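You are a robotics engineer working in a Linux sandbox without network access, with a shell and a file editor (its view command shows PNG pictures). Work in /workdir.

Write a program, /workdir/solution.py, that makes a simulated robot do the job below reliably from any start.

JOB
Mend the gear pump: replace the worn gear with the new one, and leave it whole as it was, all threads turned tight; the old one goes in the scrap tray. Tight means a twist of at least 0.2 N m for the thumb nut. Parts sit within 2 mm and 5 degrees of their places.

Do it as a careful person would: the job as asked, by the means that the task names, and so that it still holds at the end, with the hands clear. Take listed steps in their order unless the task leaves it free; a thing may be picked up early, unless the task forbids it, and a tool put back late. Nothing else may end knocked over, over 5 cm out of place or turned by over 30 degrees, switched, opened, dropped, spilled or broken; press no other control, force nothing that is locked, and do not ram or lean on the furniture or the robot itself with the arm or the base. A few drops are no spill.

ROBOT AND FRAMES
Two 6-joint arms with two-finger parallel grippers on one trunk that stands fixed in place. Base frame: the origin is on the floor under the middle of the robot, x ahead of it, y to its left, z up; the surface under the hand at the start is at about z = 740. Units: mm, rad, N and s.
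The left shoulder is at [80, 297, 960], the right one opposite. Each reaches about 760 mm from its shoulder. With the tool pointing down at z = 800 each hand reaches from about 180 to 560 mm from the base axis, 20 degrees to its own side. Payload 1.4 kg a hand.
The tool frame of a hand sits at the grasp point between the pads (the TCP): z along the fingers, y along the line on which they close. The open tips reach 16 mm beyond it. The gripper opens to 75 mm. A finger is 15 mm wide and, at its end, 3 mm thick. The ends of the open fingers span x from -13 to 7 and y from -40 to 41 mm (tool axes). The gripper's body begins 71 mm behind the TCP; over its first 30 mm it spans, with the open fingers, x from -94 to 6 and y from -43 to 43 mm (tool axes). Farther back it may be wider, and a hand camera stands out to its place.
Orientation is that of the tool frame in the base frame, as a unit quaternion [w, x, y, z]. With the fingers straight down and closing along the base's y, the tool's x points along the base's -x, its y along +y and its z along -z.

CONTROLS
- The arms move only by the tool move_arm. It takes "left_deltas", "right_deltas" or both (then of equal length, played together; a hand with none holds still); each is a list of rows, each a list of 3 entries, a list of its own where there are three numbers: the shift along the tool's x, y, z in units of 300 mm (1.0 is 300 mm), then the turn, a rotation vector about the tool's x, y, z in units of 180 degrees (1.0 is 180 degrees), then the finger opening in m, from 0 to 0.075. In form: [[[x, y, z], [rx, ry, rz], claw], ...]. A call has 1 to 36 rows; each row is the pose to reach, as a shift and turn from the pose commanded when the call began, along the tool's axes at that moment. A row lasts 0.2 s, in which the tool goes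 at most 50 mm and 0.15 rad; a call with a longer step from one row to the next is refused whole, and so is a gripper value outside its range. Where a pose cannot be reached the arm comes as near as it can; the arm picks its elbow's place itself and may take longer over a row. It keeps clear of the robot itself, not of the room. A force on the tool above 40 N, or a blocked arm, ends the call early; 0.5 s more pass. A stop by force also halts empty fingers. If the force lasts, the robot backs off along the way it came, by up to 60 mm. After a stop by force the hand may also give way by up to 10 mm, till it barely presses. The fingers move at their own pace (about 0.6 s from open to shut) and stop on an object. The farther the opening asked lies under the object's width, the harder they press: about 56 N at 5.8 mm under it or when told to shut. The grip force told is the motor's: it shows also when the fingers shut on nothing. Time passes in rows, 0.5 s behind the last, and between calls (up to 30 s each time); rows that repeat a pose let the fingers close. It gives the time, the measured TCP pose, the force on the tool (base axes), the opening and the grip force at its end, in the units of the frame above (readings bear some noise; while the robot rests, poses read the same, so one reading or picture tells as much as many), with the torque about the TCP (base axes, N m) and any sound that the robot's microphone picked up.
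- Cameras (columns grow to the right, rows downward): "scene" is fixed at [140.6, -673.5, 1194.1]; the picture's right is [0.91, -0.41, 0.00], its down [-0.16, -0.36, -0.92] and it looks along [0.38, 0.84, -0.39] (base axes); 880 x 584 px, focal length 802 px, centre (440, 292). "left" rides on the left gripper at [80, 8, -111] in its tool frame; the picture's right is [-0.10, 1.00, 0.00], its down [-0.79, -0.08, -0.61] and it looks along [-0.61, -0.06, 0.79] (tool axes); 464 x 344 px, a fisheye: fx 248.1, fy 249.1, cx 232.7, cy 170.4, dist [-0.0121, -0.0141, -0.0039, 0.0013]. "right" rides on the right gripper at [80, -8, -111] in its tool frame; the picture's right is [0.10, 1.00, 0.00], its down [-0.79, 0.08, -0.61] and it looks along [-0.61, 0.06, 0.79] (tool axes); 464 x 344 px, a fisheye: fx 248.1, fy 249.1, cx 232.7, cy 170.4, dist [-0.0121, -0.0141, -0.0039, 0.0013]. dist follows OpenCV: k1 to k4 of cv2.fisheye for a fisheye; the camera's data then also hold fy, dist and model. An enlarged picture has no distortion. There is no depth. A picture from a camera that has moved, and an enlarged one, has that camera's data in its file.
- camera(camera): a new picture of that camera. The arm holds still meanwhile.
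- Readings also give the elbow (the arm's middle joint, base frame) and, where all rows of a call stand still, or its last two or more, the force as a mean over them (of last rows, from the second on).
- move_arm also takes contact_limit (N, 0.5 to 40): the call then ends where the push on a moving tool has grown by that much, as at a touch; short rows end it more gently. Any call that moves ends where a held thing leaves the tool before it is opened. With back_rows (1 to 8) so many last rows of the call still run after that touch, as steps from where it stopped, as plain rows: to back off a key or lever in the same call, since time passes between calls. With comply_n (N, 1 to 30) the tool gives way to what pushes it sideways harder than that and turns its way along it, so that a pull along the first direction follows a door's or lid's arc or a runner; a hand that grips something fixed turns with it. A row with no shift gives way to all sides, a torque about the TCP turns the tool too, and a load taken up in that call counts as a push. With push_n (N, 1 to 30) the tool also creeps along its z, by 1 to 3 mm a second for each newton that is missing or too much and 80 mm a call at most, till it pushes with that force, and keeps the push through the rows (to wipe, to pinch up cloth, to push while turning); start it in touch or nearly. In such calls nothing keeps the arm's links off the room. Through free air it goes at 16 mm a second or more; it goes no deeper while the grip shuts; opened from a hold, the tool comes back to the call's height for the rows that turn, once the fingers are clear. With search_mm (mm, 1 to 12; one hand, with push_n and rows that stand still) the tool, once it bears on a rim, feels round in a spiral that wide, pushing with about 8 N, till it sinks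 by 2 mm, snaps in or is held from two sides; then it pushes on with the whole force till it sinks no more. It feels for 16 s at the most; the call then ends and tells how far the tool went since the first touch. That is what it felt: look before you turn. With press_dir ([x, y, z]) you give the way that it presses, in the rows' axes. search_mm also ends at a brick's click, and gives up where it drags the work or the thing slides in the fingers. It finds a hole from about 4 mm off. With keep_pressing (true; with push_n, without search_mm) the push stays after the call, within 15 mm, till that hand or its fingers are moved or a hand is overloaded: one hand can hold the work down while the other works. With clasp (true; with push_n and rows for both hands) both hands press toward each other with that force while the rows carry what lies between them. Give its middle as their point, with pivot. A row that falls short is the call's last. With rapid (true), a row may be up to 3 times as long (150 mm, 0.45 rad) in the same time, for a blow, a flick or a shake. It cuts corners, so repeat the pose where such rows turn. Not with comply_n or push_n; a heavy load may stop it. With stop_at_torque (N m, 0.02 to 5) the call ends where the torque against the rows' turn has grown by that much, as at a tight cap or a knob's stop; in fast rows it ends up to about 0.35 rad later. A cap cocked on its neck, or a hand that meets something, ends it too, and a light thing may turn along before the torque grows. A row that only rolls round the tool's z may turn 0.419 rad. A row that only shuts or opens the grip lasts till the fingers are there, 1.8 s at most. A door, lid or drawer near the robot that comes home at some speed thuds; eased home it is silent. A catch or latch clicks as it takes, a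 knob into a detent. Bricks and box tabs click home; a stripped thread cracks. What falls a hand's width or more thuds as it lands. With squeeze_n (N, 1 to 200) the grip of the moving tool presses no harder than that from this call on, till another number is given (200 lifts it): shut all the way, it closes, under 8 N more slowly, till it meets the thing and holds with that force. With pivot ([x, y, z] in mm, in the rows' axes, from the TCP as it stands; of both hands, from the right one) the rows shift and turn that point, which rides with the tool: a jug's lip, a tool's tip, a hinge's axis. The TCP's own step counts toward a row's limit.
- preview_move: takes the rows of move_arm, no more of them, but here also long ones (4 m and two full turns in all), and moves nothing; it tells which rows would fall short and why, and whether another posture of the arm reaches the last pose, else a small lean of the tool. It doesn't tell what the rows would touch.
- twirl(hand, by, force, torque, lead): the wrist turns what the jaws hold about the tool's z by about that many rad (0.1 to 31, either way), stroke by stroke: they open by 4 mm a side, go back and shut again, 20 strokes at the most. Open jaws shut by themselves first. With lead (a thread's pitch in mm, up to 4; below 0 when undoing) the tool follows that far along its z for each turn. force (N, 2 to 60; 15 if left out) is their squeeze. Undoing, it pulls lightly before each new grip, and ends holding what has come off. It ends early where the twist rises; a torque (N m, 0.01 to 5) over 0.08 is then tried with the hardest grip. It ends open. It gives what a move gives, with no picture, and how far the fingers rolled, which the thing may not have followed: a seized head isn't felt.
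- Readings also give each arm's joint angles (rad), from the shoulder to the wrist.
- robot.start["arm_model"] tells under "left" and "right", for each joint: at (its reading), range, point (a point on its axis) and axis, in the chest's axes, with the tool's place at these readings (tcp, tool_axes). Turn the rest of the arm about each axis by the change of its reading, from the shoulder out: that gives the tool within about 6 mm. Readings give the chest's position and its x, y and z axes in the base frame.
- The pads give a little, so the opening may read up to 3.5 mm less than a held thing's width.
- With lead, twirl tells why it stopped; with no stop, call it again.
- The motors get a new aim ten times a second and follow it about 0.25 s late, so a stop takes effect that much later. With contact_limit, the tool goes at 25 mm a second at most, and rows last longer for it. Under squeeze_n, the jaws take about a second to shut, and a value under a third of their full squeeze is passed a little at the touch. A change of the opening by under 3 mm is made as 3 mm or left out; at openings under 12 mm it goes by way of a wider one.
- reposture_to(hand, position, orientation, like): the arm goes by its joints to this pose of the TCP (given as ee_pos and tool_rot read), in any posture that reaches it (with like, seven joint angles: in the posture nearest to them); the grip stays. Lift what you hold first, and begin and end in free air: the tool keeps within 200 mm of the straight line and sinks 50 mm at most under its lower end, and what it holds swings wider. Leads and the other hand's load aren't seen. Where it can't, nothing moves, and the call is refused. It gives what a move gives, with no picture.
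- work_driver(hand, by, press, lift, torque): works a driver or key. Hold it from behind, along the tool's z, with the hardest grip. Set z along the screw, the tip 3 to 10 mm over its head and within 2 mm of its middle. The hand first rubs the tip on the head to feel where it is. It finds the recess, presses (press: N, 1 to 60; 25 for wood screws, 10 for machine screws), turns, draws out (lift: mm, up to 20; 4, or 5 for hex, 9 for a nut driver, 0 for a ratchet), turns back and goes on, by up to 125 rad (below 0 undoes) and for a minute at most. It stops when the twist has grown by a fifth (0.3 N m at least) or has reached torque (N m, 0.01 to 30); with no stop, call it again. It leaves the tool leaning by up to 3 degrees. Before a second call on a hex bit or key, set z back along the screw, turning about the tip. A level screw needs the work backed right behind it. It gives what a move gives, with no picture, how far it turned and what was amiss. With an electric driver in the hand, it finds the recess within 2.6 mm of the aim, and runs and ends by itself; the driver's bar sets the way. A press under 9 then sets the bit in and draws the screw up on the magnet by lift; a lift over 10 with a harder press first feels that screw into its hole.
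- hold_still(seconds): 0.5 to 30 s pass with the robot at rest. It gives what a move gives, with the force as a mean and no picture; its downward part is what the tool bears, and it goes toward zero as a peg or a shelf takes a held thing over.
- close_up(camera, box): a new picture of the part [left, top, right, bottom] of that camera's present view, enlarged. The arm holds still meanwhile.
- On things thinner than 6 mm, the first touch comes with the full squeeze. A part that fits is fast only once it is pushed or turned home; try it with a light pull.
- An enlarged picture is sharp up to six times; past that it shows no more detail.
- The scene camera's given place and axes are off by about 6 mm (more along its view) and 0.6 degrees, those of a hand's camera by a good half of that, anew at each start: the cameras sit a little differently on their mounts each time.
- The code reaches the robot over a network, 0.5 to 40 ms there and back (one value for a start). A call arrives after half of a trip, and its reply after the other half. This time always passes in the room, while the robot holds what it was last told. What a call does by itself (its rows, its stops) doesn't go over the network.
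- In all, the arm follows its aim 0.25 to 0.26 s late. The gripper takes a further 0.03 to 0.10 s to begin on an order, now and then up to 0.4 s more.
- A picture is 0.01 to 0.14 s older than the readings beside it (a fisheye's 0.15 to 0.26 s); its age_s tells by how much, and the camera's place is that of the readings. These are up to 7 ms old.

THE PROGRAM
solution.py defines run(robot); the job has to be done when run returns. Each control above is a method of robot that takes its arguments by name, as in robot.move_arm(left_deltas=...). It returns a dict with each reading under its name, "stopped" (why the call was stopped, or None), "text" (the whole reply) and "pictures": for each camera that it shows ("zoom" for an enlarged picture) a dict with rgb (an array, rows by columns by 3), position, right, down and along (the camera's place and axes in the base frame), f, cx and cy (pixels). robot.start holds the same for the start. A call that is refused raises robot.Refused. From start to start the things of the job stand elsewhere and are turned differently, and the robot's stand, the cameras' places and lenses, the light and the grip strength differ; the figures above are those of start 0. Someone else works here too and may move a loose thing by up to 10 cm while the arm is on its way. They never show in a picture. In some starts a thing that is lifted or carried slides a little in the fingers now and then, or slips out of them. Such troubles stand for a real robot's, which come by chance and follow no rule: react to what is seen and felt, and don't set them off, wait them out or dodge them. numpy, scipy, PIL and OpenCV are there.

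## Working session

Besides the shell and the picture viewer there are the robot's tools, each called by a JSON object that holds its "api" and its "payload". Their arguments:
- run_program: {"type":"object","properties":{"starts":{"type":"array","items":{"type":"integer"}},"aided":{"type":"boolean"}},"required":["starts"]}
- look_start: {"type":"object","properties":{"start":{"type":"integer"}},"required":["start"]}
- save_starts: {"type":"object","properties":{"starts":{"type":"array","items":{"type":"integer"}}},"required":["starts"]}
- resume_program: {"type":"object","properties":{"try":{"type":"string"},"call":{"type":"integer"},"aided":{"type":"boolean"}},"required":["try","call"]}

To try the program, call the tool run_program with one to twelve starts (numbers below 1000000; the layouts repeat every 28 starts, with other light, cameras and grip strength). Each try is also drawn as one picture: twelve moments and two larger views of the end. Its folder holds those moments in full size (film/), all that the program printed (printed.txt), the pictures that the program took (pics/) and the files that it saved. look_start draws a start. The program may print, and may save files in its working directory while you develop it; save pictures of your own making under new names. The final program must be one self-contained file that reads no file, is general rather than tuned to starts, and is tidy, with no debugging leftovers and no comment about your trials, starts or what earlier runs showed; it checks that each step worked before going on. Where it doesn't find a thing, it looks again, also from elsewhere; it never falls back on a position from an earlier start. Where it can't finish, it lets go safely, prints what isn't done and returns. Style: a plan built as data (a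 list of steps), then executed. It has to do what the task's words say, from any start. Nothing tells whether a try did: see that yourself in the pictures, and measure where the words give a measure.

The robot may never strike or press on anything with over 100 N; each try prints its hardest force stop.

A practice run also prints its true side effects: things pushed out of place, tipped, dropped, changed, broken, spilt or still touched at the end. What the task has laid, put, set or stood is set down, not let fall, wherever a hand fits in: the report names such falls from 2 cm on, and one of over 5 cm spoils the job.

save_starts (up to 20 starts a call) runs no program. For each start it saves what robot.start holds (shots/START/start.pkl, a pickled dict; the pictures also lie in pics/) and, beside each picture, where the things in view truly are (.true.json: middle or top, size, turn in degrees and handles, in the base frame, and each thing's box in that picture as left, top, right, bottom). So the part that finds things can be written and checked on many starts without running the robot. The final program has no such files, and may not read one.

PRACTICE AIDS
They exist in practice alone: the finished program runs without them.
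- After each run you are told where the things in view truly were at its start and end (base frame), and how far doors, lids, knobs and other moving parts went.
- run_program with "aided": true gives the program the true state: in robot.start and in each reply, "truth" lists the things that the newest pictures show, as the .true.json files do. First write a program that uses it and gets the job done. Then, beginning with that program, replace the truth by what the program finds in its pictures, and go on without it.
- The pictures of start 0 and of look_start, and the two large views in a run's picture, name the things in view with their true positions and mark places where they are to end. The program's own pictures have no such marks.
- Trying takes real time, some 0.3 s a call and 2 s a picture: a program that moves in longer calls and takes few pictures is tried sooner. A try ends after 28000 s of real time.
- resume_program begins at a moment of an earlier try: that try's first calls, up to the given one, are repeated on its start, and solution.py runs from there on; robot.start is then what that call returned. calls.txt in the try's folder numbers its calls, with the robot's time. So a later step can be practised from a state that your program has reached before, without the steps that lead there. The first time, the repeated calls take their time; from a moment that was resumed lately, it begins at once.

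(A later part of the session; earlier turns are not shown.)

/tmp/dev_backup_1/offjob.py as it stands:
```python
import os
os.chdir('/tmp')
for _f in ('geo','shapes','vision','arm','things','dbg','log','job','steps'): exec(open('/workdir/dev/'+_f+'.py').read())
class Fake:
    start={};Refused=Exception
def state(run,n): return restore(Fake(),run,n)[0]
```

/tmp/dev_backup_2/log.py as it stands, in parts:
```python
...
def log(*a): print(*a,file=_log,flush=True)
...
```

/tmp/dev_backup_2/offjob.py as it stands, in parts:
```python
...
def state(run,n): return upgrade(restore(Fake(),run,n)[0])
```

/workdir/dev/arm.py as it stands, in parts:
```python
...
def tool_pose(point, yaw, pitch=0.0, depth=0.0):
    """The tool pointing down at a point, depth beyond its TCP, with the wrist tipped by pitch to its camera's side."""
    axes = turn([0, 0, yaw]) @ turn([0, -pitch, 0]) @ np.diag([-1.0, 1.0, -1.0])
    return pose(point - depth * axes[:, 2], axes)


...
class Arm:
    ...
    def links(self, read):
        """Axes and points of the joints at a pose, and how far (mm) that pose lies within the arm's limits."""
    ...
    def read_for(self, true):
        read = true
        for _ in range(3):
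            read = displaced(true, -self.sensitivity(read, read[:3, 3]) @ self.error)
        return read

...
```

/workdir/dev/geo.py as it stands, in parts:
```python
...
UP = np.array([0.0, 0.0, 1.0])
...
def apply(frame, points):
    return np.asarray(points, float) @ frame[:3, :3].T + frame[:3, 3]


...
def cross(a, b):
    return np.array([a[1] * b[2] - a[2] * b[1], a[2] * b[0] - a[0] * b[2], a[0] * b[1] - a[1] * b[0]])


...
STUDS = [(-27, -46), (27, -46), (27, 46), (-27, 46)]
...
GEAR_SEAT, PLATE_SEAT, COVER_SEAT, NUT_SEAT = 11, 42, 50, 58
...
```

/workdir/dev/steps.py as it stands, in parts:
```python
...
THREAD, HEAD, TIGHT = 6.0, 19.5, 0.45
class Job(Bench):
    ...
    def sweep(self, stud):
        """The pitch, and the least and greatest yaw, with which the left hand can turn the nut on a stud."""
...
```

```bash
cd /workdir/dev; cat geo.py shapes.py log.py dbg.py show.sh stats.py offjob.py ed.py
```

```text
import contextlib
import copy
import functools
from collections import namedtuple

import cv2
import numpy as np
from scipy import ndimage
from scipy.spatial.transform import Rotation

UP = np.array([0.0, 0.0, 1.0])
TABLE = 740.0


def turn(vector):
    return Rotation.from_rotvec(vector).as_matrix()


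def turn_vector(matrix):
    return Rotation.from_matrix(matrix).as_rotvec()


def pose(position=(0, 0, 0), axes=None):
    result = np.eye(4)
    result[:3, 3] = position
    if axes is not None:
        result[:3, :3] = axes
    return result


def upright(position, yaw=0.0):
    return pose(position, turn([0, 0, yaw]))


def inverse(frame):
    return pose(-frame[:3, :3].T @ frame[:3, 3], frame[:3, :3].T)


def apply(frame, points):
    return np.asarray(points, float) @ frame[:3, :3].T + frame[:3, 3]


def shifted(frame, shift):
    return pose(frame[:3, 3] + shift, frame[:3, :3])


def raised(frame, rise):
    return shifted(frame, rise * UP)


def cross(a, b):
    return np.array([a[1] * b[2] - a[2] * b[1], a[2] * b[0] - a[0] * b[2], a[0] * b[1] - a[1] * b[0]])


def unit(vector):
    vector = np.asarray(vector, float)
    return vector / (np.linalg.norm(vector, axis=-1, keepdims=True) + 1e-12)


def yaw_of(frame):
    return np.arctan2(frame[1, 0] - frame[0, 1], frame[0, 0] + frame[1, 1])


def tilt_of(frame):
    return np.degrees(np.arccos(np.clip(frame[2, 2], -1, 1)))


def wrap(angle, period=2 * np.pi):
    return (angle + period / 2) % period - period / 2


# ---------------------------------------------------------------- shapes

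def arc(x, y, radius, start=0, end=360):
    angles = np.radians(np.linspace(start, end, max(4, int(abs(end - start) / 10)), endpoint=end - start != 360))
    return np.c_[x + radius * np.cos(angles), y + radius * np.sin(angles)]


def mirrored(quarter):
    half = np.vstack([quarter, (quarter * [-1, 1])[::-1]])
    return np.vstack([half, -half])


def rounded_box(half_x, half_y, radius):
    return mirrored(arc(half_x - radius, half_y - radius, radius, 0, 90))


class Shape:
    """A rigid thing: the edges that a picture shows of it, and the room that it fills."""

    def __init__(self, low, high, centre):
        self.box = np.array([low, high], float)
        self.low = self.box[0] - 1
        self.grid = np.zeros(np.ceil(np.array(high) - self.low + 2).astype(int)[::-1], np.uint8)
        self.centre = np.array(centre, float)
        self.radius = np.linalg.norm(np.maximum(np.array(high) - self.centre, self.centre - low))
        self.points, self.tangents, self.rods = np.zeros((0, 3)), np.zeros((0, 3)), []
        self.field = None

    def line(self, corners, spacing=2.0):
        corners = np.asarray(corners, float)
        steps = np.diff(corners, axis=0)
        run = np.r_[0, np.cumsum(np.linalg.norm(steps, axis=1))]
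        count = max(2, int(run[-1] / spacing))
        at = (np.arange(count) + 0.5) * run[-1] / count
        self.points = np.vstack([self.points, np.stack([np.interp(at, run, c) for c in corners.T], 1)])
        self.tangents = np.vstack([self.tangents, unit(steps[np.searchsorted(run, at) - 1])])

    def ring(self, outline, z, spacing=2.0):
        closed = np.vstack([outline, outline[:1]])
        self.line(np.c_[closed, np.full(len(closed), z)], spacing)

    def fill(self, outline, z0, z1, value=1):
        layer = np.zeros(self.grid.shape[1:], np.uint8)
        cv2.fillPoly(layer, [np.round((outline - self.low[:2]) * 16).astype(np.int32)], 1, shift=4)
        if value:
            layer = cv2.erode(layer, cv2.getStructuringElement(cv2.MORPH_CROSS, (3, 3)))
        margin = 0.9 if value else -0.9
        heights = self.low[2] + np.arange(len(self.grid))
        for k in np.flatnonzero((heights >= z0 + margin - 1) & (heights <= z1 - margin)):
            self.grid[k][layer > 0] = value

    def rod(self, x, y, radius, z0, z1):
        self.fill(arc(x, y, radius), z0, z1)
        self.rods.append((x, y, radius, z0, z1))

    def edges(self, eye):
        """Points and tangents of the edges, with the outlines of round parts as seen from eye."""
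        points, tangents = [self.points], [self.tangents]
        for x, y, radius, z0, z1 in self.rods:
            heights = np.arange(z0 + 1, z1 - 0.5, 1.2)
            away = np.hypot(eye[0] - x, eye[1] - y)
            if away > 2 * radius:
                for side in (-1, 1):
                    angle = np.arctan2(eye[1] - y, eye[0] - x) + side * np.arccos(radius / away)
                    points.append([[x + radius * np.cos(angle), y + radius * np.sin(angle), z] for z in heights])
                    tangents.append(np.tile(UP, (len(heights), 1)))
        return np.vstack(points), np.vstack(tangents)

    def distance(self, points):
        """About how far the points lie from the shape."""
        if self.field is None:
            self.field = ndimage.distance_transform_edt(self.grid == 0).astype(np.float32) - 1
        cell = np.clip(np.rint(points - self.low), 0, np.array(self.grid.shape[::-1]) - 1).astype(np.int32)
        return np.hypot(self.field[cell[:, 2], cell[:, 1], cell[:, 0]], np.linalg.norm(points - self.low - cell, axis=1))

    def contains(self, points):
        cell = np.rint(points - self.low).astype(np.int32)
        inside = np.all((cell >= 0) & (cell < self.grid.shape[::-1]), axis=-1)
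        cell = cell[inside]
        inside[inside] = self.grid[cell[:, 2], cell[:, 1], cell[:, 0]] > 0
        return inside

    def hides(self, points, eye):
        """Which of the points (in this shape's frame) it hides from the eye."""
        way = unit(eye - points)
        nearest = np.sum((self.centre - points) * way, 1)
        chord = self.radius ** 2 - np.sum((points + way * nearest[:, None] - self.centre) ** 2, 1)
        half = np.sqrt(np.maximum(chord, 0))
        near = (chord > 0) & (nearest + half > 1.5)
        hidden = np.zeros(len(points), bool)
        if near.any():
            first = np.maximum(nearest - half, 1.5)[near]
            depths = first[:, None] + np.arange(0, min(2 * self.radius, 130), 1.5)
            hidden[near] = self.contains(points[near, None] + depths[..., None] * way[near, None]).any(1)
        return hidden


STUDS = [(-27, -46), (27, -46), (27, 46), (-27, 46)]
BORES = [(0, -18), (0, 18)]
GEAR_SEAT, PLATE_SEAT, COVER_SEAT, NUT_SEAT = 11, 42, 50, 58
OUTLINE = mirrored(np.vstack([[[28.0, 28.5]], arc(27, 46, 9.5, -28, 118), [[10.3, 46.1]]]))
TOOTH = [(13.8, -2.1), (16, -2.35), (18, -1.95), (20.9, -0.6), (20.9, 0.6), (18, 1.95), (16, 2.35), (13.8, 2.1)]
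TEETH = np.vstack([np.array(TOOTH) @ turn([0, 0, k * np.pi / 6])[:2, :2].T for k in range(12)])


def make_housing():
    shape = Shape((-55, -80, 0), (55, 80, 72), (0, 0, 30))
    base = rounded_box(54.7, 79.7, 2)
    shape.fill(base, 0, 6)
    shape.ring(base, 5.6, 3)
    for x in (-44, 44):
        for y in (-69, 69):
            shape.ring(arc(x, y, 5.2), 8, 2)
    shape.fill(OUTLINE, 6, 42)
    shape.ring(OUTLINE, 41.7, 3)
    for x, y in STUDS:
        shape.rod(x, y, 3, 42, 69.5)
        shape.ring(arc(x, y, 2), 70, 1)
    for x, y in BORES:
        shape.fill(arc(x, y, 22), 22, 42, 0)
        pocket = arc(x, y, 22.1, -54.5, 234.5) if y > 0 else arc(x, y, 22.1, 125.5, 414.5)
        shape.line(np.c_[pocket, np.full(len(pocket), 41.9)], 2.5)
    for z in np.arange(10, 34):
        for side in (-1, 1):
            shape.fill(rounded_box(12, np.sqrt(13 ** 2 - (z - 21.5) ** 2), 1) + [40 * side, 0], z, z + 1.8)
    return shape


def make_plate():
    shape = Shape((-37, -56, 0), (37, 56, 8), (0, 0, 4))
    shape.fill(OUTLINE, 0, 8)
    shape.ring(OUTLINE, 7.7, 2.5)
    shape.ring(OUTLINE, 0.3, 3)
    for (x, y), radius in [(stud, 3.7) for stud in STUDS] + [(bore, 6.4) for bore in BORES]:
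        shape.fill(arc(x, y, radius), 0, 8, 0)
        shape.ring(arc(x, y, radius), 7.8, 1.2)
    return shape


def make_cover():
    shape = Shape((-37, -56, 0), (37, 56, 22), (0, 0, 8))
    boss = rounded_box(12.6, 30.6, 12.6)
    shape.fill(OUTLINE, 0, 8)
    shape.fill(boss, 8, 22)
    shape.ring(OUTLINE, 7.7, 2.5)
    shape.ring(OUTLINE, 0.3, 3)
    shape.ring(boss, 21.7, 2)
    shape.ring(rounded_box(13, 31, 13), 8.1, 2)
    for x, y in STUDS:
        shape.fill(arc(x, y, 3.7), 0, 8, 0)
        shape.ring(arc(x, y, 3.9), 7.8, 1.2)
    return shape


def make_nut():
    shape = Shape((-13, -13, 0), (13, 13, 24), (0, 0, 18))
    shape.rod(0, 0, 7.5, 0, 15)
    shape.rod(0, 0, 12.7, 15, 24)
    shape.ring(arc(0, 0, 12.5), 23.8, 1.5)
    shape.ring(arc(0, 0, 3.4), 24, 1.0)
    shape.ring(arc(0, 0, 12.7), 15.2, 1.5)
    shape.ring(arc(0, 0, 7.4), 0.3, 1.0)
    return shape


def make_gear():
    shape = Shape((-22, -22, 0), (22, 22, 55), (0, 0, 24))
    shape.fill(TEETH, 11, 31)
    shape.rod(0, 0, 6, 0, 11)
    shape.rod(0, 0, 6, 31, 54)
    for z in (11.1, 30.9):
        shape.ring(TEETH, z, 1.8)
    for z, radius in ((0.5, 5.6), (11, 6), (31, 6), (54.6, 5.6)):
        shape.ring(arc(0, 0, radius), z, 1.2)
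    for x, y in arc(0, 0, 20.9)[::3]:
        shape.line([[x, y, 12], [x, y, 30]], 3)
    return shape


def make_tray():
    shape = Shape((-66, -51, 0), (66, 51, 28), (0, 0, 20))
    outer, inner = rounded_box(64.7, 49.7, 12), rounded_box(62.2, 47.2, 9.5)
    shape.fill(outer, 0, 28)
    shape.fill(inner, 4, 28, 0)
    for outline, z in ((outer, 27.6), (inner, 27.6), (outer, 0.8)):
        shape.ring(outline, z, 3)
    return shape


def make_holder():
    shape = Shape((-96, -26, 0), (96, 26, 18), (0, 0, 12))
    outline = rounded_box(94.8, 24.8, 4)
    shape.fill(outline, 0, 18)
    for z in (0.4, 17.7):
        shape.ring(outline, z, 3)
    for x in (-70, 0, 70):
        shape.ring(arc(x, 0, 7), 18, 2)
    return shape


HOUSING, PLATE, COVER, NUT = make_housing(), make_plate(), make_cover(), make_nut()
GEAR, TRAY, HOLDER = make_gear(), make_tray(), make_holder()


def make_finger(side):
    """The room that a finger fills, in tool axes, with its pad on y = 0."""
    shape = Shape((-95, -27, -72), (9, 27, 18), (-15, 0, -20))
    for z in np.arange(-72, 17):
        back = np.interp(z, [-52, -28, -4, 7, 16], [-94, -40, -21.5, -13.5, -5.5])
        outer = np.interp(z, [-54, -31, -11.6, 16], [24, 15.8, 7.7, 3]) + 1.5
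        shape.fill(np.array([[8.3, -1.5], [8.3, outer], [back, outer], [back, -1.5]]) * [1, side], z, z + 1.8)
    return shape


def make_open_tips():
    """The outline of the wide open fingers as the hand's own camera sees it."""
    shape = Shape((-1, -1, 9), (1, 1, 11), (0, 0, 10))
    for side in (-1, 1):
        for corners, spacing in [([[6.5, 15.8, -31], [6.5, 7.7, -11.6], [6.5, 5.9, -1.3], [6.5, 2.95, 14.8]], 1.2),
                                 ([[6.5, 2.9, 15.1], [6.5, 2.3, 15.9], [6.5, 1.5, 15.9], [6.5, 0, 15]], 0.4),
                                 ([[6.5, 0, 15], [-4, 0, 15.1], [-12, 0, 7.1], [-20, 0, -4]], 1.5)]:
            shape.line((np.array(corners) + [0, 37.5, 0]) * [1, side, 1], spacing)
    return shape


FINGERS, OPEN_TIPS = {side: make_finger(side) for side in (-1, 1)}, make_open_tips()


def fingers(width):
    return [(FINGERS[side], pose([0, side * width / 2, 0])) for side in (-1, 1)]


def box_points(low, high, counts):
    return np.stack(np.meshgrid(*[np.linspace(*ends) for ends in zip(low, high, counts)]), -1).reshape(-1, 3)


@functools.lru_cache(64)
def hand_points(opening):
    """Points on the outside of the hand, in tool axes; those of its body and camera lie a little beyond it."""
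    points = [box_points((-98, -52, -100), (12, 52, -50), (6, 6, 2)), box_points((55, -32, -140), (106, 32, -88), (3, 4, 3)),
              box_points((-88, -48, -220), (0, 48, -130), (3, 3, 3))]
    for z, back, outer in ((16, -4, 3), (7, -12, 4.5), (-4, -20, 6.5), (-16, -29, 10), (-28, -38, 15), (-40, -64, 19), (-52, -90, 24)):
        finger = box_points((back, opening / 2, z), (6.5, opening / 2 + outer, z), (int(3 - back / 10), 2, 1))
        points += [finger, finger * [1, -1, 1]]
    return np.vstack(points)

import time,pickle,os,sys
_log=open('log.txt','w');_R=[None];_N=[0]
def log(*a): print(*a,file=_log,flush=True)
def short(r): return ' | '.join(l for l in r['text'].split('\n') if not l.startswith(('left_','right_','chest','t:')) and 'joints allow' not in l)
def dd(d): return np.r_[d[:3],np.degrees(d[3:])].round(1)
def shot(tag,view,parts,fit,blockers=()):
    _N[0]+=1;n=f'{_R[0].n if _R[0] else 0:04d}_{tag.replace(" ","")}'
    os.makedirs('o',exist_ok=True)
    Image.fromarray(overlay(view,parts,fit.frame,blockers,up=1)).save(f'o/{n}.jpg',quality=88)
    pickle.dump(dict(jpg=cv2.imencode('.jpg',view.rgb,[cv2.IMWRITE_JPEG_QUALITY,95])[1],focal=view.focal,middle=view.middle,dist=view.dist,place=view.place,frame=fit.frame,
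        parts=[(_name(s),p) for s,p in parts],blockers=[(_name(s),p) for s,p in blockers]),open(f'o/{n}.pkl','wb'))
def _shapes(): return dict(HOUSING=HOUSING,PLATE=PLATE,COVER=COVER,NUT=NUT,GEAR=GEAR,TRAY=TRAY,HOLDER=HOLDER,F0=FINGERS[-1],F1=FINGERS[1])
def _name(s): return next(k for k,v in _shapes().items() if v is s)
class Counting:
    def __init__(s,robot,n=0): s.r=robot;s.n=n;s.start=robot.start;s.Refused=robot.Refused;s.last=robot.start;s.t=0;_R[0]=s
    def __getattr__(s,name):
        if name.startswith('__'): raise AttributeError(name)
        f=getattr(s.r,name)
        def g(**k):
            s.last=f(**k);s.n+=1;s.t=s.last.get('t') or s.t;return s.last
        return g
class _P(pickle.Pickler):
    def persistent_id(s,o):
        if isinstance(o,Shape): return 'S'+_name(o)
        if isinstance(o,Kind): return 'K'+next(k for k,v in KINDS.items() if v is o)
        if isinstance(o,Counting): return 'R'
        if isinstance(o,type) and o.__name__ in ('Job','Arm','Thing','Seat','Spot','Way','Grip'): return 'C'+o.__name__
class _U(pickle.Unpickler):
    def persistent_load(s,k): return _R[0] if k=='R' else _shapes()[k[1:]] if k[0]=='S' else KINDS[k[1:]] if k[0]=='K' else globals()[k[1:]]
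def mark(job,index):
    n=_R[0].n;_P(open(f'state{n}.pkl','wb')).dump((job,index));log(f'MARK call {n} t {_R[0].t} next step {index}')
def restore(robot,run,n):
    Counting(robot,n);return _U(open(f'/workdir/runs/{run}/state{n}.pkl','rb')).load()
from PIL import Image
def overlay(view,parts,frame,blockers=(),up=2,color=(255,0,255)):
    im=cv2.resize(view.rgb,None,fx=up,fy=up,interpolation=cv2.INTER_CUBIC)
    p,t=visible_edges(view,parts,frame,blockers)
    for u,v in view.project(apply(frame,p))*up: cv2.circle(im,(int(u*8-4),int(v*8-4)),8,color,-1,cv2.LINE_AA,3)
    return im
def tile(ims,out='/tmp/m.png',cols=3,w=None):
    if w: ims=[cv2.resize(i,(w,int(w*i.shape[0]/i.shape[1])),interpolation=cv2.INTER_AREA) for i in ims]
    H=max(i.shape[0] for i in ims);W=max(i.shape[1] for i in ims)
    M=np.zeros((H*((len(ims)+cols-1)//cols),W*min(cols,len(ims)),3),np.uint8)
    for k,i in enumerate(ims): M[k//cols*H:k//cols*H+i.shape[0],k%cols*W:k%cols*W+i.shape[1]]=i
    Image.fromarray(M).save(out)
def given(pic):
    u,_,v=np.linalg.svd(np.array([pic['right'],pic['down'],pic['along']]).T)
    return pose(pic['position'],u@v)
np.set_printoptions(precision=2,suppress=True,linewidth=200)
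#!/bin/bash
# show.sh RUNDIR FROMSTEP [pattern to drop]
awk -v s="STEP $2 " 'index($0,s)==1{f=1} f' /workdir/runs/$1/log.txt | grep -v "${3:-settle\|MARK}" | cut -c1-${4:-170}
import sys,glob,re
for d in sorted(glob.glob(f'/workdir/runs/{sys.argv[1]}_*'),key=lambda s:int(s.split('start')[-1])):
    out=[];step=None;C={}
    for l in open(d+'/log.txt'):
        if l.startswith('STEP'): step=int(l.split()[1]);continue
        k=None
        if 'sight FAILED' in l: k='sightfail'
        elif 'settle' in l and 'False' in l: k='unsettled'
        elif 'out of reach' in l: k='reach'
        elif 'look' in l and 'False' in l and step>2: k='lookfail'
        elif 'slide stalls 8' in l: k='stall8'
        elif 'relay' in l: k='relay'
        elif l.startswith('TROUBLE'): k='T:'+l[8:50].strip()
        elif 'left the tool' in l: k='slip'
        elif 'pull rose' in l and float(l.split()[-1])>2: k='pull'+l.split()[-1]
        elif '  held' in l and float(re.search(r' (\d\.\d\d) ',l).group(1))<0.52: k='heldfail'
        elif 'torque grew' in l: k='tq'
        if k: C.setdefault(k,[]).append(step)
    if C.get('tq')==[16,17,18,19]: del C['tq']
    print(d.split('/')[-1], '; '.join(f'{k} '+','.join(f'{s}'+(f'x{v.count(s)}' if v.count(s)>1 else '') for s in sorted(set(v))) for k,v in C.items()))
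import os
os.chdir('/tmp')
for _f in ('geo','shapes','vision','arm','things','dbg','log','job','steps','main','devrun'): exec(open('/workdir/dev/'+_f+'.py').read())
class Fake:
    start={};Refused=Exception
def state(run,n): return upgrade(restore(Fake(),run,n)[0])
def sub(f,*pairs):
    p='/workdir/dev/'+f;s=open(p).read()
    for a,b in zip(pairs[::2],pairs[1::2]):
        assert s.count(a)==1,(f,s.count(a),a)
        s=s.replace(a,b)
    open(p,'w').write(s)
def between(f,a,b,new):
    p='/workdir/dev/'+f;s=open(p).read();assert s.count(a)==1,(f,s.count(a),a);i=s.index(a);j=s.index(b,i+1) if b else len(s)
    open(p,'w').write(s[:i]+new+s[j:])
```

```bash
cat /tmp/r.py; cd /workdir/runs; ls | tail -30; ls 035_start110; tail -5 035_start110/calls.txt | cut -c1-300; cat 034_start110/log.txt | cut -c1-150
```

```text
def run(robot):
    job, index = restore(robot, '032_start110', 100); upgrade(job)
    arm=job.left
    m=pickle.load(open('/workdir/shots/0/start.pkl','rb'))['arm_model']['left']
    def fk(q):
        T=np.eye(4)
        for a,p,d in zip(m['axis'],m['point'],np.array(q)-m['at']):
            R=turn(np.array(a)*d);T=T@pose(np.array(p)-R@p,R)
        u,_,v=np.linalg.svd(np.array(m['tool_axes']).T)
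        return shifted(T@pose(m['tcp'],u@v),[0,0,960])
    log('check',dd(difference(fk(arm.joints),arm.read)))
    arm.move(raised(arm.aim,150),opening=75)
    def go(q):
        q0=np.array(arm.joints);n=int(np.abs(np.array(q)-q0).max()/0.13)+1
        try: r=arm.send([fk(q0+(np.array(q)-q0)*(k+1)/n) for k in range(n)]+[fk(q)]*2)
        except Trouble as t: r=str(t)[:80]
        log('want',q[1:],'got',np.round(arm.joints[1:],2),'z %.0f'%arm.tool[2,3],'F',arm.force,r or '')
    for sh,el in ((0.6,0.55),(0.9,0.55),(0.9,0.75)):
        go([0.2,sh,0,el,1.2,1.24,-1.92])
        for b in (1.3,1.4,1.48): go([0.2,sh,0,el,b,1.24,-1.92])
        go([0.2,sh,0,el,1.48,1.24,-1.6])
    go([0.2,0.9,0,0.55,1.2,1.24,-1.92])
    for sh in (1.0,1.05,1.11):
        for b in (1.2,1.3,1.4,1.46): go([0.2,sh,0,0.55,b,1.24,-1.92])
025_start27
025_start5
025_start6
025_start8
026_start8
027_start8
028_start8
029_start8
030_start100
030_start101
030_start102
030_start103
030_start104
030_start105
030_start106
030_start107
031_start105
032_start108
032_start109
032_start110
032_start111
032_start112
032_start113
032_start114
032_start115
032_start116
032_start117
033_start110
034_start110
035_start110
calls.txt
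film
film.png
log.txt
printed.txt
solution.py
125 263.1 s move_arm
126 264.4 s move_arm
127 265.5 s move_arm
128 266.7 s move_arm
129 267.8 s move_arm
check [-0.1 -0.3 -0.  -0.1  0.   0. ]
want [0.9, 1.2, 1.24, -1.95] got [ 0.9   1.2   1.24 -1.94] F [-2.   0.3 -1.7] 
want [0.9, 1.2, 1.24, -1.95] got [ 0.9   1.2   1.24 -1.94] F [-4.4  1.4 -1.3] 
want [0.9, 1.5, 1.24, -1.95] got [ 0.92  1.46  1.24 -1.94] F [ 3.2 -0.2  1.1] 
want [0.9, 1.2, 1.24, -1.6] got [ 0.87  1.22  1.24 -1.6 ] F [1.3 0.3 0.5] 
want [0.9, 1.5, 1.24, -1.6] got [ 0.9   1.46  1.24 -1.61] F [ 3.3 -0.5  0.6] 
want [0.9, 1.2, 1.24, -1.2] got [ 0.87  1.22  1.24 -1.21] F [4.7 0.3 2.1] 
want [0.9, 1.5, 1.24, -1.2] got [ 0.88  1.46  1.24 -1.2 ] F [-2.6  0.  -2. ] 
want [0.9, 1.2, 1.24, 0] got [ 0.9   1.21  1.24 -0.  ] F [-2.6  0.1 -1. ] 
want [0.9, 1.5, 1.24, 0] got [ 0.91  1.47  1.24 -0.  ] F [-9.4 -1.7 -6.3] 
want [0.9, 1.2, 1.24, 1.2] got [0.89 1.21 1.24 1.19] F [2.7 0.3 1.6] 
want [0.9, 1.5, 1.24, 1.2] got [0.88 1.46 1.24 1.2 ] F [-3.  -0.8 -3. ] 
want [0.9, 1.2, 1.24, 1.6] got [0.88 1.22 1.24 1.59] F [-2.6 -0.2 -1.3] 
want [0.9, 1.5, 1.24, 1.6] got [0.9  1.46 1.24 1.6 ] F [ 1.2 -0.6 -0.8] 
want [0.9, 1.2, 1.24, 1.95] got [0.89 1.21 1.24 1.94] F [-4.  -1.4 -2.2] 
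want [0.9, 1.5, 1.24, 1.95] got [0.89 1.46 1.24 1.95] F [-9.2  0.7 -4.7] 
want [0.9, 1.2, 1.57, -1.95] got [ 0.9   1.21  1.57 -1.95] F [-0.9 -0.1 -1.1] 
want [0.9, 1.2, 1.57, -1.95] got [ 0.9   1.21  1.57 -1.95] F [-0.4  0.7  0.3] 
want [0.9, 1.5, 1.57, -1.95] got [ 0.89  1.46  1.57 -1.95] F [ 1.4 -1.2  0.2] 
want [0.9, 1.2, 1.57, -1.6] got [ 0.89  1.22  1.57 -1.61] F [-0.8  0.4 -0.5] 
want [0.9, 1.5, 1.57, -1.6] got [ 0.9   1.46  1.57 -1.6 ] F [ 2.9 -0.7  0.4] 
want [0.9, 1.2, 1.57, -1.2] got [ 0.91  1.21  1.57 -1.2 ] F [-2.5  0.9 -1.5] 
want [0.9, 1.5, 1.57, -1.2] got [ 0.89  1.46  1.57 -1.2 ] F [-3.1  0.1 -2.3] 
want [0.9, 1.2, 1.57, 0] got [ 0.91  1.2   1.57 -0.01] F [2.4 0.  0.4] 
want [0.9, 1.5, 1.57, 0] got [0.9  1.46 1.57 0.  ] F [-1.2  0.6 -2.2] 
want [0.9, 1.2, 1.57, 1.2] got [0.89 1.22 1.57 1.2 ] F [-1.3  0.1 -0.6] 
want [0.9, 1.5, 1.57, 1.2] got [0.91 1.46 1.57 1.2 ] F [2.7 0.  0.8] 
want [0.9, 1.2, 1.57, 1.6] got [0.91 1.21 1.57 1.6 ] F [0.  0.2 0.2] 
want [0.9, 1.5, 1.57, 1.6] got [0.89 1.46 1.57 1.6 ] F [-6.9  0.9 -5.1] 
want [0.9, 1.2, 1.57, 1.95] got [0.88 1.22 1.57 1.94] F [ 1.1 -0.2  0.7] 
want [0.9, 1.5, 1.57, 1.95] got [0.9  1.46 1.57 1.95] F [ 2.4 -0.4  0.5] 
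want [0.9, 1.2, 1.9, -1.95] got [ 0.9   1.2   1.89 -1.94] F [ 2.6 -0.9  1.2] 
want [0.9, 1.2, 1.9, -1.95] got [ 0.9   1.2   1.89 -1.94] F [3.2 0.  1.3] 
want [0.9, 1.5, 1.9, -1.95] got [ 0.88  1.46  1.9  -1.95] F [-2.6  0.6 -1.8] 
want [0.9, 1.2, 1.9, -1.6] got [ 0.89  1.21  1.9  -1.61] F [ 2.7 -0.5  2.7] 
want [0.9, 1.5, 1.9, -1.6] got [ 0.88  1.46  1.9  -1.6 ] F [3.1 0.  1.4] 
want [0.9, 1.2, 1.9, -1.2] got [ 0.89  1.21  1.9  -1.21] F [-0.3 -0.1 -1. ] 
want [0.9, 1.5, 1.9, -1.2] got [ 0.92  1.46  1.9  -1.21] F [2.4 0.4 0.8] 
want [0.9, 1.2, 1.9, 0] got [ 0.89  1.21  1.9  -0.  ] F [0.9 0.7 0.2] 
want [0.9, 1.5, 1.9, 0] got [ 0.87  1.46  1.9  -0.  ] F [1.2 0.5 0.4] 
want [0.9, 1.2, 1.9, 1.2] got [0.89 1.21 1.9  1.19] F [-1.6  1.1 -0.8] 
want [0.9, 1.5, 1.9, 1.2] got [0.87 1.46 1.9  1.2 ] F [ 0.3  1.3 -1.3] 
want [0.9, 1.2, 1.9, 1.6] got [0.91 1.2  1.9  1.58] F [ 2.5 -1.1  0.6] 
want [0.9, 1.5, 1.9, 1.6] got [0.87 1.46 1.9  1.59] F [-3.5  0.6 -3.1] 
want [0.9, 1.2, 1.9, 1.95] got [0.87 1.22 1.9  1.95] F [-3.2  0.4 -2.3] 
want [0.9, 1.5, 1.9, 1.95] got [0.89 1.46 1.9  1.95] F [ 2.7 -0.5  0.5] 
```

```bash
cd /workdir/dev; cat > /tmp/t1.py <<'E'
exec(open('/workdir/dev/offjob.py').read())
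import re,glob
def marks(run):
    return {int(m.group(2)):int(m.group(1)) for m in re.finditer(r'MARK call (\d+) t \S+ next step (\d+)',open(f'/workdir/runs/{run}/log.txt').read())}
def bend_of(self,read):
    axes,points,sl=self.links(read)
    _,shoulder,elbow,pitch,wrist,_=points;across=axes[1]
    return np.arctan2(cross(pitch - elbow, wrist - pitch) @ across, (pitch - elbow) @ (wrist - pitch)) - 0.24, np.linalg.norm(pitch-shoulder)
for run in ['032_start110','032_start116','032_start108','032_start113']:
    job=state(run,marks(run)[4]);arm=job.left
    print(run,job.pump.frame[:3,3],np.degrees(arm.error[:6]))
    for stud in STUDS:
        pitch,low,high=job.sweep(stud);head=apply(job.pump.frame,[*stud,NUT_SEAT+HEAD])
        print('  ',np.degrees([pitch,low,high]),[np.round(bend_of(arm,arm.read_for(tool_pose(head+r*UP,y,pitch,9.5))),2) for y in (low,high) for r in (0,30)])
E
python /tmp/t1.py; ./show.sh 032_start116 4 MARK | head -30
```

```text
032_start110 [527.67 232.41 740.  ] [-0.69  0.09  0.24  3.63  4.22 -3.74]
   [  15.   -119.46  100.54] [array([  1.06, 450.31]), array([  1.16, 458.75]), array([  1.12, 453.58]), array([  1.21, 461.92])]
   [  15.   -117.92   92.08] [array([  1.31, 500.93]), array([  1.44, 508.47]), array([  1.31, 500.7 ]), array([  1.44, 508.22])]
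   [  15.   -107.49  112.51] [array([  1.23, 489.07]), array([  1.34, 496.82]), array([  1.29, 492.28]), array([  1.41, 499.94])]
   [  15.   -107.82  112.18] [array([  1.02, 437.07]), array([  1.12, 445.76]), array([  1.07, 440.22]), array([  1.17, 448.81])]
032_start116 [553.29 129.63 740.  ] [-0.05 -0.2  -0.92 -3.55  1.2  -7.66]
   [ 25.  -99.9  50.1] [array([  1.26, 497.51]), array([  1.38, 505.28]), array([  1.26, 497.65]), array([  1.38, 505.5 ])]
   [ 30.   -67.53  22.47] [array([  0.98, 499.1 ]), array([  1.1 , 506.37]), array([  0.98, 499.15]), array([  1.1 , 506.47])]
   [ 30.   -78.42  51.58] [array([  1.14, 496.96]), array([  1.26, 504.44]), array([  1.14, 497.41]), array([  1.27, 504.97])]
   [  15.   -119.99   90.01] [array([  1.36, 486.18]), array([  1.47, 494.28]), array([  1.36, 486.54]), array([  1.47, 494.69])]
032_start108 [495.86 178.05 740.  ] [ 0.05 -0.67  0.01 -2.13 -0.57 -1.01]
   [  15.   -132.32   87.68] [array([  1.18, 446.86]), array([  1.28, 455.42]), array([  1.18, 446.89]), array([  1.28, 455.45])]
   [  15.   -124.99   85.01] [array([  1.37, 494.08]), array([  1.49, 501.84]), array([  1.37, 494.12]), array([  1.49, 501.88])]
   [  15.   -119.34  100.66] [array([  1.29, 473.87]), array([  1.39, 481.96]), array([  1.29, 473.95]), array([  1.39, 482.04])]
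   [  15.   -120.48   99.52] [array([  1.11, 422.38]), array([  1.2 , 431.43]), array([  1.11, 422.46]), array([  1.21, 431.51])]
032_start113 [532.97 231.11 740.  ] [-0.12 -0.18  0.4   1.46  0.72  0.94]
   [  15.  -112.6  107.4] [array([  1.36, 499.03]), array([  1.48, 506.49]), array([  1.35, 498.95]), array([  1.48, 506.41])]
   [  15.   -112.97  107.03] [array([  1.11, 447.16]), array([  1.21, 455.56]), array([  1.11, 447.07]), array([  1.21, 455.47])]
   [  15.   -124.46   95.54] [array([  1.16, 461.17]), array([  1.26, 469.3 ]), array([  1.16, 461.12]), array([  1.26, 469.26])]
   [ 15.   -92.91  67.09] [array([  1.23, 500.32]), array([  1.35, 507.77]), array([  1.23, 500.27]), array([  1.35, 507.71])]
STEP 4 take off thumb nut 1 call 86 t 111.8
sweep [ 25.  -99.9  50.1]
  sight 0.61 770 corr [-1.2  0.8 -2.2  0.6  0.1  0.1]
    settle 1 True [-1.  -1.1  0.3 -0.2  0.4 -0.2] trim [ 1.9 -2.1  0.6 -0.4 -0.6 -0.2]
    settle 5 False [ -4.1   0.3 -12.2   0.6   1.2  -0.1] trim [ -6.6  -0.2 -21.    0.7   2.1  -0.3]
  closed on thumb nut w 0.0 F [-1.3  1.2  9.1] [0.02 0.03 0.03]
TROUBLE the fingers missed the thumb nut
sweep [ 20.   -95.09  44.91]
  sight 0.58 861 corr [ 0.2 -0.4 -0.1 -0.  -0.2 -0. ]
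    settle 3 True [ 0.3  0.4  1.4 -0.1 -0.1 -0. ] trim [ 0.4 -0.9  2.3  0.  -0.4  0. ]
    settle 1 True [-0.  -0.1 -0.4  0.   0.1 -0.1] trim [ 0.3  0.1 -1.1  0.3 -0.1  0.1]
  closed on thumb nut w 24.7 F [-1.5  0.6  0.6] [-0.06 -0.18  0.  ]
  stroke z 58.4 rose -0.2 [ 0.2  0.4  0.1 -0.2  0.2  0.1] [ 0.9  0.2 -0.6] [-0.04  0.11 -0.03]
    settle 3 True [-0.   0.1  0.8 -0.2 -0.3  0.2] trim [ 0.9 -0.4  0.3 -0.2 -0.1 -0. ]
  closed on thumb nut w 24.7 F [ 2.1 -2.3  0.2] [ 0.04  0.17 -0.01]
  stroke z 58.8 rose 1.0 [ 0.9  1.4 -0.1 -0.4  0.4  0. ] [10.9 -6.6  0.3] [0.24 0.34 0.02]
    settle 1 True [ 0.1  0.1 -0.2  0.  -0.2  0.1] trim [-0.9  0.1 -2.2  0.1  0.6 -0.3]
  closed on thumb nut w 24.1 F [-2.5  0.9 -1. ] [-0.03 -0.35  0.06]
  stroke z 59.2 rose 0.6 [ 0.4  0.4 -0.1 -0.5  0.5 -0.1] [11.7 -4.8  1.5] [ 0.14  0.42 -0.07]
    settle 4 True [ 0.7 -0.9  1.9 -0.1 -0.5  0. ] trim [ 1.6  0.9  0.9  0.1 -0.3 -0.2]
  closed on thumb nut w 24.9 F [ 0.5 -0.7 -1.3] [ 0.   -0.15 -0.03]
  stroke z 59.6 rose 0.1 [ 0.8  2.2 -2.3 -0.4  0.4 -0.3] [-5.6  2.7  0. ] [-0.03  0.18 -0.06]
    settle 2 True [ 0.9 -0.5  1.5 -0.1  0.   0.3] trim [ 0.3  0.4 -2.   0.   0.1 -0.1]
  closed on thumb nut w 24.7 F [-0.7  0.2 -1. ] [ 0.07  0.03 -0.01]
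  stroke z 59.9 rose 0.1 [-0.5  0.2 -1.5 -0.5  0.5 -0.4] [ 2.3 -0.8  0.9] [-0.01  0.14  0.  ]
    settle 3 True [ 0.1 -0.7  1.3 -0.3 -0.3  0.1] trim [ 0.3 -0.   0.1 -0.4  0.1 -0. ]
  closed on thumb nut w 24.3 F [ 1.  -1.9  0.3] [0.16 0.05 0.  ]
  stroke z 60.3 rose -0.2 [-0.3  0.8 -1.9 -0.8  0.4 -0.4] [ 2.7 -1.7 -0.6] [ 0.08  0.33 -0.07]
    settle 2 True [ 0.4  0.4  0.8 -0.  -0.5  0.1] trim [ 0.1  0.4 -2.7 -0.   0.3 -0.1]
  closed on thumb nut w 24.9 F [-1.3 -0.1  1.2] [-0.01 -0.07 -0.03]
```

```bash
cd /workdir/runs; ls 035_start110/film 032_start116/film; cat 032_start116/printed.txt | head -30; cat /workdir/dev/mont.py
```

```text
032_start116/film:
00_0s.png
01_49s.png
02_100s.png
03_160s.png
04_257s.png
05_400s.png
06_615s.png
07_764s.png
08_943s.png
09_1163s.png
10_1462s.png
11_1750s.png

035_start110/film:
00_223s.png
01_223s.png
02_235s.png
03_235s.png
04_235s.png
05_247s.png
06_247s.png
07_261s.png
08_261s.png
09_261s.png
10_268s.png
11_268s.png
While trying to stand the new gear up within reach: the new gear did not come up.
While trying to take off thumb nut 1: the fingers missed the thumb nut.
While trying to take off thumb nut 3: the thumb nut slipped out of the fingers.
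While trying to take off the cover: the cover slipped out of the fingers.
While trying to take off the wear plate: the wear plate slipped out of the fingers.
While trying to take out the worn gear: the worn gear slipped out of the fingers.
While trying to put the worn gear in the scrap tray: the worn gear was not seen where it had been.
While trying to put the worn gear in the scrap tray: the worn gear was not seen where it had been.
While trying to put the worn gear in the scrap tray: the worn gear was not seen where it had been.
While trying to put the worn gear in the scrap tray: the worn gear was not seen where it had been.
While trying to put the worn gear in the scrap tray: the worn gear was not seen where it had been.
While trying to put the worn gear in the scrap tray: the worn gear was not seen where it had been.
FAILED at 12
import sys
from PIL import Image, ImageDraw
def mont(files,out,cols=2,w=700):
    ims=[Image.open(f).convert('RGB') for f in files]
    h=int(w*max(i.size[1]/i.size[0] for i in ims))
    M=Image.new('RGB',(w*min(cols,len(ims)),h*((len(ims)+cols-1)//cols)))
    for k,(f,i) in enumerate(zip(files,ims)):
        i=i.resize((w,int(w*i.size[1]/i.size[0])),Image.LANCZOS);ImageDraw.Draw(i).text((4,4),'/'.join(f.split('/')[-3:]),fill='yellow');M.paste(i,((k%cols)*w,(k//cols)*h))
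    M.save(out)
if __name__=='__main__': mont(sys.argv[3:],'/tmp/m.png',int(sys.argv[1]),int(sys.argv[2]))
```

View /workdir/runs/035_start110/film.png

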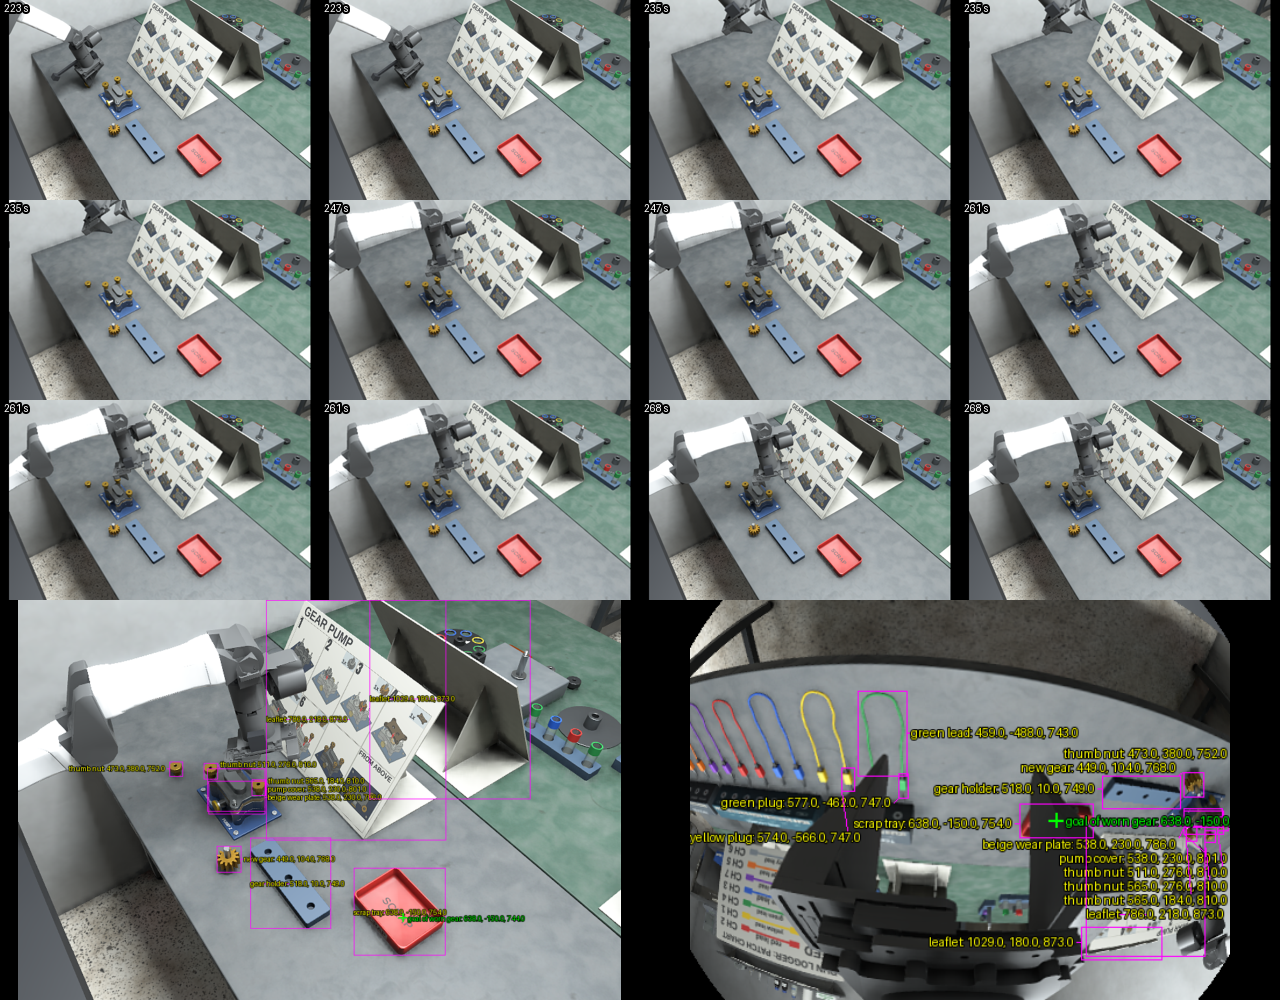

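```bash
cd /workdir/dev; ./show.sh 032_start112 11 "settle\|MARK\|colour\|False" 150 | head -90
```

```text
STEP 11 take out the worn gear call 392 t 868.7
  sight 0.59 988 corr [-0.1  1.6  0.6 -0.   0.4  0.1]
  sight 0.60 947 corr [-0.5 -0.4  0.1 -0.   0.2 -0.1]
  closed on worn gear w 11.2 F [1.1 0.  0.5] [-0.06  0.11 -0.02]
  lifted [-0.6  0.5 11.2 -0.  -0.2  0.1] [-0.7  0.9 -3.4]
   SLIP worn gear at [429.89 194.07 825.55] since 9.1 from [439.75 211.71 751.  ] call 409
TROUBLE the worn gear slipped out of the fingers
  sight 0.65 824 corr [ 1.4 -1.  -0.3 -0.  -0.6 -0.1]
  sight 0.68 837 corr [ 0.2  1.1  0.5  0.1 -0.4  0.2]
  sight 0.59 862 corr [ 0.7  1.6 -1.3  0.3 -0.   0.2]
  sight 0.65 944 corr [ 3.2 -3.7 -1.7 -0.1 -0.7  0. ]
  fallen worn gear 0.44 1138 at [440.01 214.05 788.28] tilt 45
  sight 0.68 768 corr [-2.1 -0.   1.7 -0.3  0.7 -0.3]
  look worn gear True 0.57 287/286 at [430.17 198.05 772.26] tilt 46 yaw 13
  sight 0.68 744 corr [-0.4 -0.  -0.  -0.1  0.2 -0.1]
  look worn gear True 0.58 286/284 at [430.03 197.05 772.52] tilt 47 yaw 12
  closed on worn gear w 11.2 F [-0.6  1.4  9.6] [-0.18 -0.01  0.06]
  lifted [-0.7 -0.5  1.9 -0.3  0.2 -0. ] [-3.9 -0.1 -0.4]
TROUBLE the worn gear did not come up
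  sight 0.62 791 corr [-1.6  1.2  1.1  0.1 -0.   0.4]
  sight 0.64 835 corr [ 0.1 -0.9  0.4 -0.2 -0.2 -0. ]
  sight 0.58 860 corr [ 1.   1.9 -1.8  0.3 -0.1  0.3]
  sight 0.64 937 corr [ 3.1 -3.7 -1.8 -0.1 -0.7  0.1]
  fallen worn gear 0.42 1026 at [440.05 212.84 786.98] tilt 50
  sight 0.68 736 corr [-3.5  1.7  1.9 -0.3  0.6 -0. ]
  look worn gear True 0.64 301/294 at [432.13 196.44 772.53] tilt 52 yaw 16
  sight 0.68 723 corr [-0.1  0.5 -0.5 -0.  -0.   0. ]
  look worn gear True 0.65 293/291 at [431.99 196.58 773.07] tilt 52 yaw 16
  closed on worn gear w 11.2 F [-0.3  0.3 10.5] [-0.15  0.06  0.07]
  lifted [ 0.1  0.4  1.6 -0.2  0.   0.1] [ 5.  -1.1 -0.5]
TROUBLE the worn gear did not come up
  sight 0.59 798 corr [0.1 1.6 0.5 0.4 0.1 0.2]
  sight 0.63 833 corr [ 0.4 -1.3  0.4 -0.1 -0.  -0.1]
  sight 0.55 858 corr [ 0.5  1.7 -0.9  0.2 -0.   0.2]
  sight 0.57 938 corr [ 3.4 -3.1 -1.8 -0.1 -0.8  0.1]
  fallen worn gear 0.34 1024 at [418.95 232.02 784.55] tilt 95
  look worn gear True 0.66 284/296 at [528.87  43.42 741.72] tilt 1 yaw -4
STEP 12 put the worn gear in the scrap tray call 590 t 1187.5
  direct worn gear cost 1.72 [30.02 30.  ]
TROUBLE the worn gear was not seen where it had been
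  look worn gear True 0.77 298/308 at [559.88  84.18 746.31] tilt 37 yaw -121
  look scrap tray True 0.67 330/330 at [ 537.93 -148.18  743.07] tilt 2 yaw 87
  sight 0.79 330 corr [-0.4 -1.  -3.6 -0.8  0.3  0.4]
  sight 0.64 356 corr [ 1.   1.2  1.3  0.8 -0.4 -3.4]
  sight 0.70 354 corr [-0.2  0.1  1.1 -0.5 -0.4  1.6]
  direct worn gear cost inf [0. 0.]
  look worn gear True 0.75 251/299 at [550.94 100.59 748.37] tilt 40 yaw -125
  look worn gear True 0.78 227/280 at [548.97  98.58 747.63] tilt 40 yaw -126
  closed on worn gear w 11.2 F [-1.8 -1.6 -0.2] [ 0.04 -0.03  0.03]
  lifted [-5.1 -4.4  3.1 -1.1  1.1 -0. ] [ 0.  -0.1 -3.9]
  held worn gear 0.71 188 moved [ 0.9 -0.6 -0.1  1.1  1.1 -0.7] tilt 1.1 w 11.2
  down [ 0.1  0.7 -0.6  0.2 -0.2  0.1] [-3.5 -1.4  1.1]
  look worn gear True 0.71 279/278 at [ 333.13 -127.32  739.74] tilt 2 yaw -127
  direct worn gear cost 0.93 [30.02 15.  ]
  look worn gear True 0.71 272/273 at [ 333.06 -127.04  739.67] tilt 2 yaw -128
  look worn gear True 0.73 272/273 at [ 332.69 -127.49  739.77] tilt 2 yaw -128
  closed on worn gear w 11.2 F [-0.7 -1.   0.5] [0.04 0.   0.01]
  lifted [-2.  -1.7 11.7 -0.4  0.6 -0. ] [-0.5 -0.6 -3.8]
  sight 0.73 287 corr [ 4.6 -1.3 -1.5 -0.  -0.7  2.6]
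  held worn gear 0.75 196 moved [ 0.5 -0.6 -0.7  0.5 -0.5 -0.3] tilt 1.5 w 11.2
  down [-0.   0.6 -2.1  0.1  0.   0.1] [-8.9 -2.4  1. ]
  look worn gear True 0.77 281/284 at [ 541.08 -147.    743.7 ] tilt 3 yaw -143
STEP 13 fit the new gear call 672 t 1295.3
  sight 0.56 752 corr [-4.2  3.   1.1  0.2  1.  -0.1]
  bore [  0. -18.] 0.73 220 phase -2.6 brown 0.07
  direct new gear cost 1.19 [-30.02  15.  ]
TROUBLE the new gear was not seen where it had been
  sight 0.51 845 corr [-0.   0.3 -2.3  0.1  0.1  0. ]
  sight 0.71 332 corr [-0.1 -2.1 -0.  -0.1 -0.  -0.2]
  sight 0.50 480 corr [ 2.4  1.9 -0.7  0.2 -0.4  0.2]
  sight 0.54 814 corr [ 0.9 -3.2  0.  -0.  -0.5 -0.1]
  fallen new gear 0.22 1049 at [523.49 -84.41 757.01] tilt 50
  sight 0.62 782 corr [-2.5  1.5  1.4 -0.1  0.6 -0.2]
  sight 0.66 836 corr [ 0.4 -0.6  0.7 -0.2 -0.2 -0.1]
  sight 0.57 859 corr [ 0.8  1.9 -1.4  0.2  0.   0.3]
  sight 0.62 937 corr [ 2.7 -3.1 -1.3 -0.1 -0.7  0.3]
  fallen new gear 0.39 1012 at [440.88 215.3  786.26] tilt 56
  sight 0.67 745 corr [-2.5  1.2  1.4 -0.3  0.5 -0.2]
  look new gear True 0.60 301/298 at [432.76 197.4  773.58] tilt 57 yaw 19
  sight 0.70 738 corr [-0.1 -0.3 -0.4 -0.1  0.  -0. ]
  look new gear True 0.62 295/291 at [432.79 197.28 773.61] tilt 57 yaw 18
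  closed on new gear w 10.8 F [-2.1  0.6 12.4] [0.11 0.05 0.05]
  lifted [-0.4 -0.5  1.8 -0.2  0.   0. ] [-2.   0.3  0.2]
TROUBLE the new gear did not come up
  sight 0.60 793 corr [-0.8  2.  -0.   0.4  0.2  0.1]
  sight 0.64 836 corr [ 0.3 -1.8  0.6 -0.3 -0.1 -0.1]
  sight 0.55 861 corr [ 0.9  2.2 -0.8  0.3 -0.1  0.2]
  sight 0.57 937 corr [ 2.4 -2.6 -1.  -0.1 -0.7 -0. ]
  fallen new gear 0.40 1004 at [441.12 216.57 785.36] tilt 58
  sight 0.60 727 corr [-2.6  2.2  1.  -0.3  0.5  0.2]
```

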